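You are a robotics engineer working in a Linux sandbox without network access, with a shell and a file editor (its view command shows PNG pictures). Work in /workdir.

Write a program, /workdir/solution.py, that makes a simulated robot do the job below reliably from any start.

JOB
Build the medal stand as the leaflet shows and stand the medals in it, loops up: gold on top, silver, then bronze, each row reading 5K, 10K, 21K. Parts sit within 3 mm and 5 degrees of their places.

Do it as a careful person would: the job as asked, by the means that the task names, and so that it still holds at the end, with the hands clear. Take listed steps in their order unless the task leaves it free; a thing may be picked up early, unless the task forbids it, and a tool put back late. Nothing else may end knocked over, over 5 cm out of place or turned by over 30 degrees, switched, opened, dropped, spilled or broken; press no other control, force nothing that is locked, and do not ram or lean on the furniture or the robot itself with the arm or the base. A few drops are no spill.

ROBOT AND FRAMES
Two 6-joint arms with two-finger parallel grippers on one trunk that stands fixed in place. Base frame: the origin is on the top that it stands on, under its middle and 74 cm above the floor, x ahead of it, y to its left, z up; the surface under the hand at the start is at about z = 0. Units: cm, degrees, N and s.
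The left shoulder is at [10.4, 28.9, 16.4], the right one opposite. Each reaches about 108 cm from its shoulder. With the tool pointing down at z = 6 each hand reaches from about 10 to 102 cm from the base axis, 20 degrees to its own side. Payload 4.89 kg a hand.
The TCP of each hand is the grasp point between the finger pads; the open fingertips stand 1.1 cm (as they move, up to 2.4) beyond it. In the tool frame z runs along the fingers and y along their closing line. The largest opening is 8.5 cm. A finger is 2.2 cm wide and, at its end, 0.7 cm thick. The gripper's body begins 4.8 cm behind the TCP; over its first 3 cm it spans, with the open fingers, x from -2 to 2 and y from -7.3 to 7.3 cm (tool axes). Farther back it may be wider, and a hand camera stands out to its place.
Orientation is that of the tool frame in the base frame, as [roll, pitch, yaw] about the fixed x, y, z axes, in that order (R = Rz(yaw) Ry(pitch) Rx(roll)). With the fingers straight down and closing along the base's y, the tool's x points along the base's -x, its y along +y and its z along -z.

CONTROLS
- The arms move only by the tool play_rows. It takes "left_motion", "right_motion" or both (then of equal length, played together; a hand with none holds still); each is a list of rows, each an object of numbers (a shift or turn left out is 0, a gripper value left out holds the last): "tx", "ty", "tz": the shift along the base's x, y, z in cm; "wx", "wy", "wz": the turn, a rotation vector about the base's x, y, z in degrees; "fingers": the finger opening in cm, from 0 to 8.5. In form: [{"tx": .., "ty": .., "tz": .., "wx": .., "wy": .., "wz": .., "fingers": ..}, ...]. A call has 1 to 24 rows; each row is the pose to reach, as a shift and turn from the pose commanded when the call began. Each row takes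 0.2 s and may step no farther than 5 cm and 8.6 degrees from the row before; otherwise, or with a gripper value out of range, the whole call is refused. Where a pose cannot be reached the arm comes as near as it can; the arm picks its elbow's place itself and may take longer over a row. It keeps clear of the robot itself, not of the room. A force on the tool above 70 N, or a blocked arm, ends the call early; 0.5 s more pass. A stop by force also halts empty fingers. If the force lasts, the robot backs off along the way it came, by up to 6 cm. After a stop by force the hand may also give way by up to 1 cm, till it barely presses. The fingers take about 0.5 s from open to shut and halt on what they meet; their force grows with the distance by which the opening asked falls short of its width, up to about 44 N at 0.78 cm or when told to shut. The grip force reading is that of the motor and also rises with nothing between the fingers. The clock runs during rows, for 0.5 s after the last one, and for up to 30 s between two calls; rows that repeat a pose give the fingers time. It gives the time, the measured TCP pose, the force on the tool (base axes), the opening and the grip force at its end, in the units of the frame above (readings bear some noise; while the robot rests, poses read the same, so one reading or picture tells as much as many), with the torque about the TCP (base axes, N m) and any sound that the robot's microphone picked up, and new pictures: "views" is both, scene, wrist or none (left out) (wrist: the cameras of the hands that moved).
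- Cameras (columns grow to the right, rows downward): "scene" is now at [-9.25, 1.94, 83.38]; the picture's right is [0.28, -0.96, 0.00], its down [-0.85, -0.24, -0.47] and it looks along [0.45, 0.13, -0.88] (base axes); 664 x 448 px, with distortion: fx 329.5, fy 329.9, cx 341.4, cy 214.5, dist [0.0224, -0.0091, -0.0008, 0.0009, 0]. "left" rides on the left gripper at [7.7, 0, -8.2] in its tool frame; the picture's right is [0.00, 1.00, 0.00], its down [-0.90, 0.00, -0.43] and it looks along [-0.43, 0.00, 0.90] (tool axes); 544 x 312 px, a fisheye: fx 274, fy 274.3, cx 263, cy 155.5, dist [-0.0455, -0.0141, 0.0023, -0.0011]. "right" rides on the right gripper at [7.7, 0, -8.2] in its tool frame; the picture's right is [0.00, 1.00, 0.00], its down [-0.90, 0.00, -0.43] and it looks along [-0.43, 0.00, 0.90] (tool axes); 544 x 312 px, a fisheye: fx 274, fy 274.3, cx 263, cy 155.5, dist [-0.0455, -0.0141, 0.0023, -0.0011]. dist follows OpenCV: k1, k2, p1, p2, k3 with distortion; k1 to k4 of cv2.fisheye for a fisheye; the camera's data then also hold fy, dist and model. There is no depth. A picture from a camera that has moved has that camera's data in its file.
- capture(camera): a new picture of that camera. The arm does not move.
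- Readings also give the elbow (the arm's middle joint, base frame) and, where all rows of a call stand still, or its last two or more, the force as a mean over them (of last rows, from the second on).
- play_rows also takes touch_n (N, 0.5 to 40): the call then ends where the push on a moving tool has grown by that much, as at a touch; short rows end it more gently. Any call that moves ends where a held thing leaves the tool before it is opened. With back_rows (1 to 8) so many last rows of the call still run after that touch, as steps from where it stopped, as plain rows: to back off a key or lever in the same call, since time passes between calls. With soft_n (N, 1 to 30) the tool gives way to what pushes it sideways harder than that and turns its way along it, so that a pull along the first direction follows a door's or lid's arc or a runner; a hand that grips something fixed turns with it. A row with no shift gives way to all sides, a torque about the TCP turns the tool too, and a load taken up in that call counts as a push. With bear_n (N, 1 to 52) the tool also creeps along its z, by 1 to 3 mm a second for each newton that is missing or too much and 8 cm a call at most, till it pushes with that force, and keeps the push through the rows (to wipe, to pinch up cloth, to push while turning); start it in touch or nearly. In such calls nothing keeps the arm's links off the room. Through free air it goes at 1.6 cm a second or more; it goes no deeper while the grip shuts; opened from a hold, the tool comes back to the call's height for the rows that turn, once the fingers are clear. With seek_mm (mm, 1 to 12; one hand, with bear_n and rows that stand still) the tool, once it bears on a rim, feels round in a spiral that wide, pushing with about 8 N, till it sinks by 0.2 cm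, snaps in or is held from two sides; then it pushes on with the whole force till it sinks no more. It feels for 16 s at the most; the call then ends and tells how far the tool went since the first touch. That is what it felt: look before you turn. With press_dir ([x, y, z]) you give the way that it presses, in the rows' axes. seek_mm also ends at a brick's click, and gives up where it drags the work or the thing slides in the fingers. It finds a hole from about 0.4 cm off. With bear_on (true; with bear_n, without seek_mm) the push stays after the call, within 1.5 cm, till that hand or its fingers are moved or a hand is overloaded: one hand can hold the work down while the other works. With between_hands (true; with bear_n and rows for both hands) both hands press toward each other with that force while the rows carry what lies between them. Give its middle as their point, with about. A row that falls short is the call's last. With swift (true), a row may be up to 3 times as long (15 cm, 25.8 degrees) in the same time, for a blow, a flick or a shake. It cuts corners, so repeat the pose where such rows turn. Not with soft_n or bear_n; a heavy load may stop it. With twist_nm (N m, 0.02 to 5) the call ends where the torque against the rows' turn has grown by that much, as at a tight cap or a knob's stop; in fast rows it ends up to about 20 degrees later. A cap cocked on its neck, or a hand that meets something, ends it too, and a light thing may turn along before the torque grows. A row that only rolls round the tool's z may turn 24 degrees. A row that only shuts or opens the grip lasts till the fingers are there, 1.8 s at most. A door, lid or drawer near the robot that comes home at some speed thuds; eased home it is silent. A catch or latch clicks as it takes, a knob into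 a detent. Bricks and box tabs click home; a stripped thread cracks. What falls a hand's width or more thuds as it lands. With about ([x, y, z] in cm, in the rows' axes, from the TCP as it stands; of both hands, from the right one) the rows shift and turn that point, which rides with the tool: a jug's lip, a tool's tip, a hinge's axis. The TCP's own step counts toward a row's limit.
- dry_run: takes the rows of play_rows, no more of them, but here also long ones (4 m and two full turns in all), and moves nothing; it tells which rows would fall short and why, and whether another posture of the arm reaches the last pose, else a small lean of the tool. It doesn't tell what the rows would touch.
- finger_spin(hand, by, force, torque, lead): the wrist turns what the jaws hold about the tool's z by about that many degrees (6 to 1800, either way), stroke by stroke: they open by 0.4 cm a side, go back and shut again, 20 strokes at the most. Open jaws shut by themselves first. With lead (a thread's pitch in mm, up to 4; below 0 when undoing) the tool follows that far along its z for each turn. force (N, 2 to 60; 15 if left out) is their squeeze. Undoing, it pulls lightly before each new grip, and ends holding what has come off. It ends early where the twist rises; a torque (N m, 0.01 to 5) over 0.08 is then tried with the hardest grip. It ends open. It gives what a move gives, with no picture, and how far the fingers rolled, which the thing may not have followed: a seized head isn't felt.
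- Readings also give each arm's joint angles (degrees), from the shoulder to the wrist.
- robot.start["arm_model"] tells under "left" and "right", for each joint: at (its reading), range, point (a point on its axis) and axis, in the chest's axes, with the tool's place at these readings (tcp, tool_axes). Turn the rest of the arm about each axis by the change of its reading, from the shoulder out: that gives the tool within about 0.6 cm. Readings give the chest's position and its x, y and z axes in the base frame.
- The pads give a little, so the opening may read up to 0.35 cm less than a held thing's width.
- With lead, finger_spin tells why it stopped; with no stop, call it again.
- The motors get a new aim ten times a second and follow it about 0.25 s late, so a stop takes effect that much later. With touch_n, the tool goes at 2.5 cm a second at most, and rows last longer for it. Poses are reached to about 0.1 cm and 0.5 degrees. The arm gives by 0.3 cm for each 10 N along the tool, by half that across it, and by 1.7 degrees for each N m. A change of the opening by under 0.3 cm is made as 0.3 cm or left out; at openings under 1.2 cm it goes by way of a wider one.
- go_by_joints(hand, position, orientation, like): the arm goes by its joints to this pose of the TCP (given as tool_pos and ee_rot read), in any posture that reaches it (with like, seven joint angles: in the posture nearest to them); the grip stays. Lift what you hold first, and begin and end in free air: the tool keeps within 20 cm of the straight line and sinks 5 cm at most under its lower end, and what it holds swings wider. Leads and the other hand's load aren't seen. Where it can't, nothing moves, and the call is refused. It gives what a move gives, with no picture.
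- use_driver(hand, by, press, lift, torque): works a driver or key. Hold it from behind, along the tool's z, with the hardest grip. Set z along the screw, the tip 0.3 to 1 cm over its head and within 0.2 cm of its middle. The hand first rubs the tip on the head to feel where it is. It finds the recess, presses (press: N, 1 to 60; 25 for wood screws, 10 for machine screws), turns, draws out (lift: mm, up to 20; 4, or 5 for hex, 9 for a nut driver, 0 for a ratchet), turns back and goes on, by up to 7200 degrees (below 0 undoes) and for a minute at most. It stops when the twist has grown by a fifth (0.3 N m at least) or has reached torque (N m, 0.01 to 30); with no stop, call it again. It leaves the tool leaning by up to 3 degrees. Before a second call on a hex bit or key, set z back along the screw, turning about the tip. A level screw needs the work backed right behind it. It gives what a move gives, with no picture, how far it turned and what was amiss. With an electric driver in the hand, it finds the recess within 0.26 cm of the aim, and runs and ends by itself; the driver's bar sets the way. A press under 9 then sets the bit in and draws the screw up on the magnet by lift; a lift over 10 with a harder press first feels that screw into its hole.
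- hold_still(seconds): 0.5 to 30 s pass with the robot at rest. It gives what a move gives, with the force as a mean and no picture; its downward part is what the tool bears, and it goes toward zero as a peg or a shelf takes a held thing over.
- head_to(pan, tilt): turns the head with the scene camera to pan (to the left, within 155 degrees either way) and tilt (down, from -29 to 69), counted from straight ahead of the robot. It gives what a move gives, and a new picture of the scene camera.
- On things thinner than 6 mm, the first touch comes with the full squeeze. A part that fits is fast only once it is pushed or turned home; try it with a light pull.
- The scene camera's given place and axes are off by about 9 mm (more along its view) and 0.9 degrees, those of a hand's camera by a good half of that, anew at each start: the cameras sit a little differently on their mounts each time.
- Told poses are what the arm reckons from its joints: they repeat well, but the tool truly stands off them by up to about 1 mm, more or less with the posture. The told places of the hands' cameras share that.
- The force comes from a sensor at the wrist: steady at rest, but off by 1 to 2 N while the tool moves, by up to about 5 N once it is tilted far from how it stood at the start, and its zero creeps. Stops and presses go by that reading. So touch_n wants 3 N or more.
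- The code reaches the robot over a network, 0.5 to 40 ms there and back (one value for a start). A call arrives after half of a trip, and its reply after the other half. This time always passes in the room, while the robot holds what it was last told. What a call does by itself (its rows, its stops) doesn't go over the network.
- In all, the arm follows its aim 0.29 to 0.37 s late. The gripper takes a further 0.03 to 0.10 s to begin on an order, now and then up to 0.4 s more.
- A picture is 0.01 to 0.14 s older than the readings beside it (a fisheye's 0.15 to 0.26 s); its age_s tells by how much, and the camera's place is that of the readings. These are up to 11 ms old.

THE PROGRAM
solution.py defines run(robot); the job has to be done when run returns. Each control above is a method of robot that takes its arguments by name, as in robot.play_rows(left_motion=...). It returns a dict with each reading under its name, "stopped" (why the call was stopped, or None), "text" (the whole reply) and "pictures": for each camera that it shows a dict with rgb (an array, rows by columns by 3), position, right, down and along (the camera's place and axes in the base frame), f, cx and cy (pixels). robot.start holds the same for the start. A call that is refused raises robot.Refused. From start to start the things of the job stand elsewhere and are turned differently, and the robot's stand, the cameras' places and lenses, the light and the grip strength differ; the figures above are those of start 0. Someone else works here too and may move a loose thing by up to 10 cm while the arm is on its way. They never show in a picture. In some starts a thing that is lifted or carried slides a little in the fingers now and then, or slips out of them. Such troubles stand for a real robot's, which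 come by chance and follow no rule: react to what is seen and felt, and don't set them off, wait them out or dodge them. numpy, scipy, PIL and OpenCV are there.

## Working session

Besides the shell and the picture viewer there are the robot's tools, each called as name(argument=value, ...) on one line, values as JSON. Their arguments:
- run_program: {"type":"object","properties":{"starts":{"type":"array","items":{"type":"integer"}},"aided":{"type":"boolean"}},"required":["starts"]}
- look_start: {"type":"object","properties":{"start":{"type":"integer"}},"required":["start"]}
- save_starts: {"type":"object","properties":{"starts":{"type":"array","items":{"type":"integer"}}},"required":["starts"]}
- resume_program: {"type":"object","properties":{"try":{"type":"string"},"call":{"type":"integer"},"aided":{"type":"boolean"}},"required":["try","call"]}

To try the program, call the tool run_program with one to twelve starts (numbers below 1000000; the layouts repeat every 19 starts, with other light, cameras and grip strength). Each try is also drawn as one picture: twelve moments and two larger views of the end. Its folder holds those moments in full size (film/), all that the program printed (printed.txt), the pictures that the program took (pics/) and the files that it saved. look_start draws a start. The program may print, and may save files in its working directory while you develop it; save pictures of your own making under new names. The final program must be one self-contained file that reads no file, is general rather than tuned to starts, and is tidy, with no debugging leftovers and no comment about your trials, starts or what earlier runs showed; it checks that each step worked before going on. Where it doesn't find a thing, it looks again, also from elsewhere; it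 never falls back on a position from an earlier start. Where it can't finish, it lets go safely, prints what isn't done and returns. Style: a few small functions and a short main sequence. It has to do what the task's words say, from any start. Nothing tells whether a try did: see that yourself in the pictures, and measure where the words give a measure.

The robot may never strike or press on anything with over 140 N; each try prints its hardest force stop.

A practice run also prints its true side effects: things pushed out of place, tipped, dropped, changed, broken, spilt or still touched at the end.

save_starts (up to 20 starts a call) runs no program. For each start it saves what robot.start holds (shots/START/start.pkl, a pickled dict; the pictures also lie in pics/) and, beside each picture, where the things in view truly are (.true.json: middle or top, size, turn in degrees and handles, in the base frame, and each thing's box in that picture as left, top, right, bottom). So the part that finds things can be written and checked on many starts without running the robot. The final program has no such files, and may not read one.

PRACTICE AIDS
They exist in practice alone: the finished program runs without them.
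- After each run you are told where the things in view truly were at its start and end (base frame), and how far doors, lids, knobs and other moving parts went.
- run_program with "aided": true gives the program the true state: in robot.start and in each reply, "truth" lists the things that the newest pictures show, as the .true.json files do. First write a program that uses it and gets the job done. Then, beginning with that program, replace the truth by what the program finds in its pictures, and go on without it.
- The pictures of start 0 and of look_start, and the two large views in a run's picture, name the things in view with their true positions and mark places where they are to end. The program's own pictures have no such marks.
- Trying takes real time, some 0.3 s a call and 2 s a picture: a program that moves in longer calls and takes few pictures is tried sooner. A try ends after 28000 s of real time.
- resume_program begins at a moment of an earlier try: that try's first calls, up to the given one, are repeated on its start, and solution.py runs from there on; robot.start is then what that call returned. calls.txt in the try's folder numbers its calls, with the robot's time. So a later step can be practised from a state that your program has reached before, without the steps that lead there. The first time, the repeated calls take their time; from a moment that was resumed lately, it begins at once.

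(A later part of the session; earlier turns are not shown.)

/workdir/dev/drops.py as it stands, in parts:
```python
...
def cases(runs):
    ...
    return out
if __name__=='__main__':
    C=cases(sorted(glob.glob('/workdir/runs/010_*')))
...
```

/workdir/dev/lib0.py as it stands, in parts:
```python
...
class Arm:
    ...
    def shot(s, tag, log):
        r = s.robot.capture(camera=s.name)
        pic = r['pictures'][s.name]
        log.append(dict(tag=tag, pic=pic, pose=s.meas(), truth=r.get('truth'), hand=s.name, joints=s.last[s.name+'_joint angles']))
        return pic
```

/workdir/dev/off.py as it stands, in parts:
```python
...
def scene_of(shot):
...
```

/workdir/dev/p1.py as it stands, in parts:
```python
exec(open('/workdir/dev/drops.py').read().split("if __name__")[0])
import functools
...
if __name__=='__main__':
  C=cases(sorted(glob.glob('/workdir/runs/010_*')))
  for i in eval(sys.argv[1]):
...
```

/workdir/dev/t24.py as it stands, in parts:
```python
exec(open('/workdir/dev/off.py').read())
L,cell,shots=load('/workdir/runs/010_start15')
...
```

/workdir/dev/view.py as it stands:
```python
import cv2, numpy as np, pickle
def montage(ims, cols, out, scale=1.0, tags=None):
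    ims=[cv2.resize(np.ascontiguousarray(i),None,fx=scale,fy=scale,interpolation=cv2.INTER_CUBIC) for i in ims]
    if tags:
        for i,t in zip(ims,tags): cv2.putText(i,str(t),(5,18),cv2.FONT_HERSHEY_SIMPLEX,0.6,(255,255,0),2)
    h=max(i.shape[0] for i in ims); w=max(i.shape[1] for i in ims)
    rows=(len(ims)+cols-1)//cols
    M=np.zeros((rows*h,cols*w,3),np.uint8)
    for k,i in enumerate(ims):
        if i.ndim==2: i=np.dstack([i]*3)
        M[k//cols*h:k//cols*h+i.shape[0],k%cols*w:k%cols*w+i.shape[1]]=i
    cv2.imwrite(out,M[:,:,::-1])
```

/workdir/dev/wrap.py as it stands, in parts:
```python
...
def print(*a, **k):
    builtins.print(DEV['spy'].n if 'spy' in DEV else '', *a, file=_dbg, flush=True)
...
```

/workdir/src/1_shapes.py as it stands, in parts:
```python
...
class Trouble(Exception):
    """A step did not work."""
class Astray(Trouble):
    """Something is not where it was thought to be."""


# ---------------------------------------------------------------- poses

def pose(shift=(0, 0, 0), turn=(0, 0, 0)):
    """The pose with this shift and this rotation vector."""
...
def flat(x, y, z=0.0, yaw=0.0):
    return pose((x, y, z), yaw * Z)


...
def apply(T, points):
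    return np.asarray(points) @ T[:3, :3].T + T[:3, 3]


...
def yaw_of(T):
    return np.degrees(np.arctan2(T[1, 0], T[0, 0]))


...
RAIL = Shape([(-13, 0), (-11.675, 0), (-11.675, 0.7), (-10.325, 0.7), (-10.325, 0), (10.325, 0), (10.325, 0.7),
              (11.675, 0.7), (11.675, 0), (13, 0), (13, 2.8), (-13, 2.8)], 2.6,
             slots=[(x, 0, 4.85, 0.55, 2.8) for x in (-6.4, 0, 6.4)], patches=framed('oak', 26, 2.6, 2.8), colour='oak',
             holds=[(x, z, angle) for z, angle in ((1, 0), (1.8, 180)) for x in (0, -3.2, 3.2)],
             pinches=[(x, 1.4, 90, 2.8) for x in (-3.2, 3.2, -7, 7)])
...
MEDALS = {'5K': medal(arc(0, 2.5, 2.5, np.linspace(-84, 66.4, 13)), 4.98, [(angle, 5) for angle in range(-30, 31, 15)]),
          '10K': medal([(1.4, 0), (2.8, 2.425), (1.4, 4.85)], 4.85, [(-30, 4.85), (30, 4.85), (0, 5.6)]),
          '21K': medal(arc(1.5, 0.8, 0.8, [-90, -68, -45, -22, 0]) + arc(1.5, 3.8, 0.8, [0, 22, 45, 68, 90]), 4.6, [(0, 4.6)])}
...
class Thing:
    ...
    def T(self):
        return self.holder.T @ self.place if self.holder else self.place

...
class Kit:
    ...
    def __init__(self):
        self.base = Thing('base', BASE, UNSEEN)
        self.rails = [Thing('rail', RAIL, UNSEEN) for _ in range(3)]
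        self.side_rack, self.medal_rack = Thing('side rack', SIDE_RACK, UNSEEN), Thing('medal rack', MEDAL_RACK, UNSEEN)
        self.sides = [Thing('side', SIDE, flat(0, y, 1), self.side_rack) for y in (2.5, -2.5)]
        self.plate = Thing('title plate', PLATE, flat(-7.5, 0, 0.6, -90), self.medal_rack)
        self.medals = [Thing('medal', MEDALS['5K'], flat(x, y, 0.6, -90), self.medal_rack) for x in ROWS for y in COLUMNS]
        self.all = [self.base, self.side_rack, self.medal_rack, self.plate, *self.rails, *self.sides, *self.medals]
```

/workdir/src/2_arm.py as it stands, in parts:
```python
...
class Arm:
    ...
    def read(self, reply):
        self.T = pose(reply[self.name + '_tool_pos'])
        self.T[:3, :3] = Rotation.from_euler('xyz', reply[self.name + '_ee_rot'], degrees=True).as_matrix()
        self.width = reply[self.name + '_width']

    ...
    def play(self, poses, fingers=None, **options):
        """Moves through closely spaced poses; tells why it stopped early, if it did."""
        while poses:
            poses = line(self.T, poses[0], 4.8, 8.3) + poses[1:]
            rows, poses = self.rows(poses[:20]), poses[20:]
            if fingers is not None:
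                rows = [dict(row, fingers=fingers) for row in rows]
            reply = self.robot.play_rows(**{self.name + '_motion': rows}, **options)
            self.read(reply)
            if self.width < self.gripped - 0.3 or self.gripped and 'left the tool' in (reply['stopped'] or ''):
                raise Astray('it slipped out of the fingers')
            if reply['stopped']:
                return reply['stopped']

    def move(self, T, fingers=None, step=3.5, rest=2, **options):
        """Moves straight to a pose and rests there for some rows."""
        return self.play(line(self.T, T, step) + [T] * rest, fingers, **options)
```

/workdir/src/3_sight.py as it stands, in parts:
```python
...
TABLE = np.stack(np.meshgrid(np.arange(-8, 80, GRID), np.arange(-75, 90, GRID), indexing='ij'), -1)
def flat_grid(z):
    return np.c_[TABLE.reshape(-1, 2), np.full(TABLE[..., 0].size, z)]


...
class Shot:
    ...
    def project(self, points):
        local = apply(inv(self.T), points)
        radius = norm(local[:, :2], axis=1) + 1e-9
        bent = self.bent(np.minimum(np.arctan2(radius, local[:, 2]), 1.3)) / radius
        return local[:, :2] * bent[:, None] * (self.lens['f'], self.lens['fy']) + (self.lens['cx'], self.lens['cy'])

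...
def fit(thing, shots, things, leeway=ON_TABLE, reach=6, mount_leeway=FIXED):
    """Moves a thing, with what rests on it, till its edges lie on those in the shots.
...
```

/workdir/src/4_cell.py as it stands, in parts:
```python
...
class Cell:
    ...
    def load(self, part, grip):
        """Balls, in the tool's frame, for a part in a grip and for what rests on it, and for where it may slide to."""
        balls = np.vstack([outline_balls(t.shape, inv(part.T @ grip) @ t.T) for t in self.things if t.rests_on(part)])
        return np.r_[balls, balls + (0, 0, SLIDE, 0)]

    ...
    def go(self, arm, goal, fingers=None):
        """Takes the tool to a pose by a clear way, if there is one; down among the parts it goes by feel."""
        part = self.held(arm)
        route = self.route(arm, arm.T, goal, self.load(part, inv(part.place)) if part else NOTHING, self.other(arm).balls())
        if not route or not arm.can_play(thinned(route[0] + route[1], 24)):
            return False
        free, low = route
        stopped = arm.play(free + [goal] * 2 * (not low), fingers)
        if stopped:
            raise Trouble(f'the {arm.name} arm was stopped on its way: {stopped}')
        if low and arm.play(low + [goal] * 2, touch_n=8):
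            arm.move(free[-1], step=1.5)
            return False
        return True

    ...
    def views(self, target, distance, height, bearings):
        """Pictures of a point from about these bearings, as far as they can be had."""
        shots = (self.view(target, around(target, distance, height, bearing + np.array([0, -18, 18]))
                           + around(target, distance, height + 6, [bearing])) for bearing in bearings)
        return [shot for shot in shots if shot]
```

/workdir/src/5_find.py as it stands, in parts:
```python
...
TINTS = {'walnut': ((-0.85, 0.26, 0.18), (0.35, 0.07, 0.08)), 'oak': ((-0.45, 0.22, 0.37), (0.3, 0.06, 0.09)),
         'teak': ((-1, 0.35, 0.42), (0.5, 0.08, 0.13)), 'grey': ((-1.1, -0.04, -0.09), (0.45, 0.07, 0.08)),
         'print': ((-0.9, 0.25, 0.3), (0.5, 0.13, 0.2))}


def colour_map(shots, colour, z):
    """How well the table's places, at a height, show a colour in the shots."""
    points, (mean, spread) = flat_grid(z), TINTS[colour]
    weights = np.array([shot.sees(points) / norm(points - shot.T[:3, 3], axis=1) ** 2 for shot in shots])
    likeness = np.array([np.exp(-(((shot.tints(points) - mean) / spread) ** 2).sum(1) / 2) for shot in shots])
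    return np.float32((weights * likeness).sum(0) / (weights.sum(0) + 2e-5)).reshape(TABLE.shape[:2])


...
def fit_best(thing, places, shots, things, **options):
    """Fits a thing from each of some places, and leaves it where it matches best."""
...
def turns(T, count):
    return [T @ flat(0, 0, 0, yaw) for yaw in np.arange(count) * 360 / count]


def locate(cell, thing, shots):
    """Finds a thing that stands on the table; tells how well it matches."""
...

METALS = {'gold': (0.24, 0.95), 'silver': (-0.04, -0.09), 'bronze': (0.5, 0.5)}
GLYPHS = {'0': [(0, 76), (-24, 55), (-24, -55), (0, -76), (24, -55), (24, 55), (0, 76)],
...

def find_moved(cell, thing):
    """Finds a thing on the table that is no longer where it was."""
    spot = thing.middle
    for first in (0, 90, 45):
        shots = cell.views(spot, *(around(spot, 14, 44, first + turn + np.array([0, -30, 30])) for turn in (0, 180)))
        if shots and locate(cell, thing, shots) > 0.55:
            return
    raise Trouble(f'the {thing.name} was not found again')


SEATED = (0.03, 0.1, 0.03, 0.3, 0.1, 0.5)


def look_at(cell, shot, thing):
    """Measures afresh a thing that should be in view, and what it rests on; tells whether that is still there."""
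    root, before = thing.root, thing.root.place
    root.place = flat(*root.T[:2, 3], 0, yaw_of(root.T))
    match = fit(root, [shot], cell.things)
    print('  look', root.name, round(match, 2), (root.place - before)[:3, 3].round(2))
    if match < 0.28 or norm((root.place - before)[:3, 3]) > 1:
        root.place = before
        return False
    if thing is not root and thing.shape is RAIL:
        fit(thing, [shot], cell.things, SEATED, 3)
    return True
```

```bash
cd /workdir && python3 - <<'E'
def sub(path, old, new, count=1):
    s=open(path).read(); assert old in s,(path,old); open(path,'w').write(s.replace(old,new,count))
sub('src/1_shapes.py','''    """Something is not where it was thought to be."""
''','''    """Something is not where it was thought to be."""


class Slipped(Trouble):
    """A part has left the fingers."""
''')
sub('src/2_arm.py',"raise Astray('it slipped out of the fingers')","raise Slipped('it slipped out of the fingers')")
sub('src/4_cell.py','''            arm.move(free[-1], step=1.5)
            return False
''','''            arm.move(free[-1], step=1.5)
            raise Astray('something is in the way')
''')
p='src/5_find.py'
s=open(p).read()
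s=s[:s.index("METALS = {")]
s=s.replace("""         'print': ((-0.9, 0.25, 0.3), (0.5, 0.13, 0.2))}

""","""         'print': ((-0.9, 0.25, 0.3), (0.5, 0.13, 0.2)), 'green': ((-1.2, -0.2, 0.45), (0.8, 0.13, 0.35))}


def likeness(shot, points, colour):
    mean, spread = TINTS[colour]
    return np.exp(-(((shot.tints(points) - mean) / spread) ** 2).sum(1) / 2)

""")
s=s.replace("""    points, (mean, spread) = flat_grid(z), TINTS[colour]
""","""    points = flat_grid(z)
""").replace("""    likeness = np.array([np.exp(-(((shot.tints(points) - mean) / spread) ** 2).sum(1) / 2) for shot in shots])
    return np.float32((weights * likeness).sum(0) / (weights.sum(0) + 2e-5)).reshape(TABLE.shape[:2])
""","""    votes = weights * [likeness(shot, points, colour) for shot in shots]
    return np.float32(votes.sum(0) / (weights.sum(0) + 2e-5)).reshape(TABLE.shape[:2])
""")
s+='''def find_moved(cell, thing):
    """Finds afresh a thing on the table that may have been moved; tells whether it was."""
    spot = thing.middle
    for first in (0, 90, 45):
        shots = cell.views(spot, 14, 42, (first, first + 180))
        if shots and locate(cell, thing, shots) > 0.5:
            return norm(thing.middle - spot) > 0.4
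    raise Trouble(f'the {thing.name} was not found again')


SEATED = (0.03, 0.1, 0.03, 0.3, 0.1, 0.5)


def look_at(cell, shot, thing):
    """Measures afresh a thing that should be in view, and what it rests on; tells whether that is still there."""
    root, before = thing.root, thing.root.place
    root.place = flat(*root.T[:2, 3], 0, yaw_of(root.T))
    match = fit(root, [shot], cell.things)
    print('  look', root.name, round(match, 2), (root.place - before)[:3, 3].round(2))
    if match < 0.28 or norm((root.place - before)[:3, 3]) > 1:
        root.place = before
        return False
    if thing is not root and thing.shape is RAIL:
        fit(thing, [shot], cell.things, SEATED, 3)
    return True


# ---------------------------------------------------------------- reading medals

METALS = {'gold': (0.24, 0.95), 'silver': (-0.04, -0.09), 'bronze': (0.5, 0.5)}
GLYPHS = {'0': [(0, 76), (-24, 55), (-24, -55), (0, -76), (24, -55), (24, 55), (0, 76)],
          '1': [(-28, 50), (0, 75), (0, -75)],
          '2': [(-25, 45), (0, 76), (25, 45), (-25, -73), (33, -73)],
          '5': [(28, 74), (-22, 74), (-25, 10), (5, 25), (25, 0), (25, -55), (0, -76), (-26, -50)],
          'K': [(0, 78), (0, -78), (0, -15), (52, 78), (20, 15), (55, -78)]}
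DISC = np.float32(norm(np.mgrid[-22:23, -22:23], axis=0) < 21.5)
DOTS = np.argwhere(DISC[::2, ::2]).T * 2
RANDOM = np.random.default_rng(0)


def lettering(text, places, ring):
    """A picture, a millimetre to the pixel, of glyphs at these places within a ring."""
    page = cv2.circle(np.zeros((450, 450), np.float32), (225, 225), ring, 1, 8)
    for glyph, x in zip(text, places):
        cv2.polylines(page, [np.int32(GLYPHS[glyph]) * (1, -1) + (225 + x, 225)], False, 1, 22)
    return cv2.GaussianBlur(cv2.resize(page, (45, 45), interpolation=cv2.INTER_AREA), (0, 0), 0.9)


PRINTS = {MEDALS['5K']: lettering('5K', (-49, 20), 202), MEDALS['10K']: lettering('10K', (-89, -17, 55), 195),
          MEDALS['21K']: lettering('21K', (-84, 6, 56), 190)}


def hub(shape):
    """The middle of a shape, leaving out a medal's loop."""
    return (shape.height - 0.7 * (shape in PRINTS)) / 2 * Z


def face_points(shape, poses, shot):
    """For a medal at each of some poses: the places of its print's dots on the near face, and whether that face shows."""
    eye = inv(poses) @ shot.T[:, 3]
    side, (rows, columns) = np.sign(eye[:, 1:2]), DOTS
    own = np.stack(np.broadcast_arrays(side * (22 - columns) / 10, 0.2 * side, (22 - rows) / 10), -1) + hub(shape)
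    return own @ poses[:, :3, :3].transpose(0, 2, 1) + poses[:, None, :3, 3], np.abs(eye[:, 1]) > 0.25 * norm(eye[:, :3], axis=1)


def print_match(shape, poses, shot):
    """How well a shot shows a medal's print at each of some poses, up to 1."""
    points, shows = face_points(shape, poses, shot)
    pixels = np.float32(shot.project(points.reshape(-1, 3))).reshape(len(poses), -1, 2)
    ink, page = cv2.remap(shot.ink, pixels, None, cv2.INTER_LINEAR), PRINTS[shape][tuple(DOTS)]
    return shows * (ink * (page - page.mean())).mean(1) / np.sqrt(page.var() * (ink.var(1) + 0.0004))


def metal_gaps(shape, T, shots):
    """How far the colour of a medal's upper half is from that of each metal."""
    tints = [shot.tints(face_points(shape, T[None], shot)[0][0, :len(DOTS.T) // 2]) for shot in shots]
    return norm(np.median(np.vstack(tints), 0)[1:] - list(METALS.values()), axis=1)


def jiggled(poses, pivot, spread):
    """The poses, each shifted and turned about a pivot at random, in its own axes."""
    steps, moves = RANDOM.normal(size=(len(poses), 6)) * spread, np.tile(np.eye(4), (len(poses), 1, 1))
    moves[:, :3, :3] = Rotation.from_rotvec(steps[:, 3:], degrees=True).as_matrix()
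    moves[:, :3, 3] = steps[:, :3] + pivot - moves[:, :3, :3] @ pivot
    return poses @ moves


def climb(score, poses, pivot, spread, rounds=14):
    """The best score, and its pose, that ever smaller random steps from the best of some poses lead to."""
    for turn in range(rounds):
        poses = poses[np.argsort(-score(poses))[:20]]
        poses = np.r_[poses, jiggled(np.resize(poses, (240, 4, 4)), pivot, np.multiply(spread, 0.85 ** turn))]
    scores = score(poses)
    return scores.max(), poses[scores.argmax()]


def read_medals(cell, kit):
    """Tells each medal's metal by its colour and its race by its print."""
    rack, kinds = kit.medal_rack, list(itertools.product(METALS, MEDALS))
    for turn in (0, 15, -15):
        shots = cell.views(apply(rack.T, (2.5, 0, 3)), 19, 19, yaw_of(rack.T) + turn + np.array([180, 0]))
        if not shots or fit_best(rack, turns(rack.T, 2), shots, cell.things) < 0.4:
            find_moved(cell, rack)
            continue
        near = np.array([flat(x, 0, z) for x in np.linspace(-0.3, 0.3, 9) for z in np.linspace(-0.3, 0.3, 9)])
        races = np.array([[max(print_match(shape, t.T @ near, shot).max() for shot in shots) for shape in PRINTS] for t in kit.medals])
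        metals = np.array([metal_gaps(t.shape, t.T, shots) for t in kit.medals])
        chosen = linear_sum_assignment(np.repeat(metals, 3, 1) - np.tile(races, 3))[1]
        print('medals', len(shots), chosen, races[range(9), chosen % 3].round(2), (races.argmax(1) == chosen % 3).all())
        if races[range(9), chosen % 3].min() > 0.45:
            for thing, kind in zip(kit.medals, chosen):
                thing.name, thing.shape = '%s %s medal' % kinds[kind], MEDALS[kinds[kind][1]]
            return
    raise Trouble('the medals could not be told apart')
'''
open(p,'w').write(s)
E
cat > dev/t25.py <<'E'
exec(open('/workdir/dev/off.py').read())
for r in sorted(glob.glob('/workdir/runs/010_*')):
    L,cell,shots=load(r)
    k=[i for i,s in enumerate(shots) if s.log['by']=='view'][:2]
    S=[shots[i] for i in k]; things=scene_of(shots[k[-1]+1])
    for s in S: s.arm.mount=s.log['mount']
    rack=[t for t in things if t.name=='medal rack'][0]; medals=[t for t in things if 'K' in t.name]
    near = np.array([flat(x, 0, z) for x in np.linspace(-0.3, 0.3, 9) for z in np.linspace(-0.3, 0.3, 9)])
    races = np.array([[max(print_match(shape, t.T @ near, shot).max() for shot in S) for shape in PRINTS] for t in medals])
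    metals = np.array([metal_gaps(t.shape, t.T, S) for t in medals])
    tr=np.array([list(PRINTS).index(t.shape) for t in medals]); tm=np.array([list(METALS).index(t.name.split()[0]) for t in medals])
    own=races[range(9),tr].copy(); races[range(9),tr]=-1; og=metals[range(9),tm].copy(); metals[range(9),tm]=9
    print(r[-2:],own.round(2),'margin',(own-races.max(1)).round(2),'metal gap max %.2f margin %.2f'%(og.max(),(metals.min(1)-og).min()))
E
python3 dev/t25.py
```

```text
t0 [0.75 0.63 0.49 0.75 0.55 0.79 0.62 0.81 0.78] margin [0.18 0.08 0.07 0.15 0.05 0.13 0.1  0.15 0.15] metal gap max 0.42 margin 0.11
t1 [0.82 0.66 0.64 0.83 0.65 0.81 0.67 0.82 0.8 ] margin [0.19 0.06 0.09 0.16 0.03 0.15 0.11 0.16 0.17] metal gap max 0.64 margin 0.01
11 [0.8  0.65 0.64 0.81 0.62 0.79 0.66 0.82 0.8 ] margin [0.15 0.02 0.07 0.14 0.05 0.15 0.15 0.16 0.16] metal gap max 0.70 margin -0.04Traceback (most recent call last):
  File "/workdir/dev/t25.py", line 12, in <module>
    own=races[range(9),tr].copy(); races[range(9),tr]=-1; og=metals[range(9),tm].copy(); metals[range(9),tm]=9
        ~~~~~^^^^^^^^^^^^^
IndexError: arrays used as indices must be of integer (or boolean) type
```

```bash
cd /workdir && cat > dev/t25.py <<'E'
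exec(open('/workdir/dev/off.py').read())
old={}; exec(open('/workdir/old/src_v2/5_find.py').read().split("METALS = {")[1].split("def read_medals")[0].join(["METALS = {",""]),dict(globals()),old)
G=dict(globals()); exec("METALS = {"+open('/workdir/old/src_v2/5_find.py').read().split("METALS = {")[1].split("def read_medals")[0],G)
T={m:[] for m in METALS}
for r in sorted(glob.glob('/workdir/runs/010_*')):
    L,cell,shots=load(r)
    k=[i for i,s in enumerate(shots) if s.log['by']=='bring'][0]
    S=shots[k-2:k]; things=scene_of(shots[k])
    for s in S: s.arm.mount=s.log['mount']
    medals=[t for t in things if 'K' in t.name]
    near = np.array([flat(x, 0, z) for x in np.linspace(-0.3, 0.3, 9) for z in np.linspace(-0.3, 0.3, 9)])
    races = np.array([[max(print_match(shape, t.T @ near, shot).max() for shot in S) for shape in PRINTS] for t in medals])
    ro = np.array([[max(G['print_match'](t, shot, race) for shot in S) for race in MEDALS] for t in medals])
    tr=np.array([list(PRINTS).index(t.shape) for t in medals])
    out=[]
    for R in (races,ro):
        own=R[range(9),tr].copy(); R[range(9),tr]=-1; out.append('min %.2f margin min %.2f'%(own.min(),(own-R.max(1)).min()))
    print(r[-2:],[s.log['by'] for s in S],out)
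    for t in medals:
        T[t.name.split()[0]]+=[np.median(s.tints(face_points(t.shape,t.T[None],s)[0][0,:len(DOTS.T)//2]),0) for s in S]
for m in T: print(m,np.percentile(T[m],[0,5,50,95,100],axis=0).T.round(2).tolist())
E
python3 dev/t25.py
```

```text
t0 ['view', 'view'] ['min 0.49 margin min 0.05', 'min 0.83 margin min 0.15']
t1 ['view', 'view'] ['min 0.64 margin min 0.03', 'min 0.87 margin min 0.22']
11 ['view', 'view'] ['min 0.62 margin min 0.02', 'min 0.87 margin min 0.18']
12 ['view', 'view'] ['min 0.44 margin min 0.06', 'min 0.73 margin min 0.20']
13 ['view', 'view'] ['min 0.61 margin min 0.09', 'min 0.87 margin min 0.23']
14 ['view', 'view'] ['min 0.58 margin min 0.04', 'min 0.80 margin min 0.16']
15 ['view', 'view'] ['min 0.61 margin min 0.02', 'min 0.71 margin min 0.05']
16 ['view', 'view'] ['min 0.64 margin min 0.10', 'min 0.84 margin min 0.15']
17 ['view', 'view'] ['min 0.62 margin min 0.06', 'min 0.81 margin min 0.19']
t5 ['view', 'view'] ['min 0.62 margin min 0.07', 'min 0.84 margin min 0.22']
gold [[-1.93, -1.91, -1.67, -1.28, -1.26], [0.22, 0.23, 0.27, 0.29, 0.31], [0.98, 1.27, 1.5, 1.69, 1.74]]
silver [[-1.21, -1.18, -1.01, -0.72, -0.69], [-0.06, -0.05, -0.03, -0.0, -0.0], [-0.1, -0.08, -0.06, -0.0, 0.01]]
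bronze [[-2.18, -2.16, -1.89, -1.43, -1.39], [0.45, 0.5, 0.57, 0.65, 0.68], [0.48, 0.56, 0.76, 0.92, 0.95]]
```

```bash
cd /workdir && cat > dev/t26.py <<'E'
exec(open('/workdir/dev/drops.py').read().rsplit("if __name__",1)[0])
full=DOTS
D={'text':np.mgrid[11:30,7:38].reshape(2,-1),'text2':np.mgrid[12:33,7:38].reshape(2,-1),'disc1':np.argwhere(DISC).T,'upper':np.argwhere(DISC[:30]).T}
for r in sorted(glob.glob('/workdir/runs/010_*')):
    L,cell,shots=load(r)
    k=[i for i,s in enumerate(shots) if s.log['by']=='bring'][0]
    S=shots[k-2:k]; things=scene_of(shots[k])
    for s in S: s.arm.mount=s.log['mount']
    medals=[t for t in things if 'K' in t.name]
    near = np.array([flat(x, 0, z) for x in np.linspace(-0.3, 0.3, 9) for z in np.linspace(-0.3, 0.3, 9)])
    tr=np.array([list(PRINTS).index(t.shape) for t in medals]); out=[]
    for name,DOTS in D.items():
        R = np.array([[max(print_match(shape, t.T @ near, shot).max() for shot in S) for shape in PRINTS] for t in medals])
        own=R[range(9),tr].copy(); R[range(9),tr]=-1; out.append(name+' %.2f %.2f'%(own.min(),(own-R.max(1)).min()))
    print(r[-2:],out)
DOTS=full
for c in cases(sorted(glob.glob('/workdir/runs/010_*'))):
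    if 55<c['truth']['tilt']<100 and c['c'][2]<3:
        s=c['close'][1]; s.arm.mount=s.log['mount']
        print(c['name'],np.median(s.tints(c['c']+np.array([(x,y,0.2) for x in np.linspace(-1.5,1.5,9) for y in np.linspace(-1.5,1.5,9)])),0).round(2))
E
python3 dev/t26.py
```

```text
t0 ['text 0.67 0.14', 'text2 0.62 0.13', 'disc1 0.49 0.07', 'upper 0.58 0.08']
t1 ['text 0.81 0.17', 'text2 0.75 0.15', 'disc1 0.63 0.05', 'upper 0.74 0.08']
11 ['text 0.69 0.13', 'text2 0.68 0.12', 'disc1 0.61 0.05', 'upper 0.69 0.07']
12 ['text 0.68 0.19', 'text2 0.61 0.17', 'disc1 0.44 0.09', 'upper 0.63 0.14']
13 ['text 0.71 0.17', 'text2 0.68 0.15', 'disc1 0.61 0.08', 'upper 0.66 0.11']
14 ['text 0.74 0.17', 'text2 0.71 0.16', 'disc1 0.58 0.05', 'upper 0.68 0.13']
15 ['text 0.75 0.13', 'text2 0.71 0.12', 'disc1 0.61 0.04', 'upper 0.69 0.06']
16 ['text 0.80 0.17', 'text2 0.72 0.15', 'disc1 0.63 0.11', 'upper 0.72 0.12']
17 ['text 0.73 0.16', 'text2 0.70 0.15', 'disc1 0.61 0.07', 'upper 0.69 0.10']
t5 ['text 0.77 0.14', 'text2 0.71 0.15', 'disc1 0.62 0.08', 'upper 0.71 0.08']
gold 10K medal [-0.48  0.19  0.35]
bronze 10K medal [-1.05  0.52  0.6 ]
silver 10K medal [-0.17 -0.01 -0.03]
silver 21K medal [-0.09 -0.02 -0.05]
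bronze 21K medal [-1.06  0.52  0.61]
silver 21K medal [-0.38 -0.01  0.  ]
bronze 21K medal [-1.08  0.52  0.63]
gold 21K medal [-0.61  0.24  1.15]
silver 21K medal [-0.38 -0.   -0.04]
bronze 10K medal [-0.93  0.51  0.59]
bronze 21K medal [-0.97  0.49  0.58]
silver 5K medal [-0.22 -0.01 -0.01]
```

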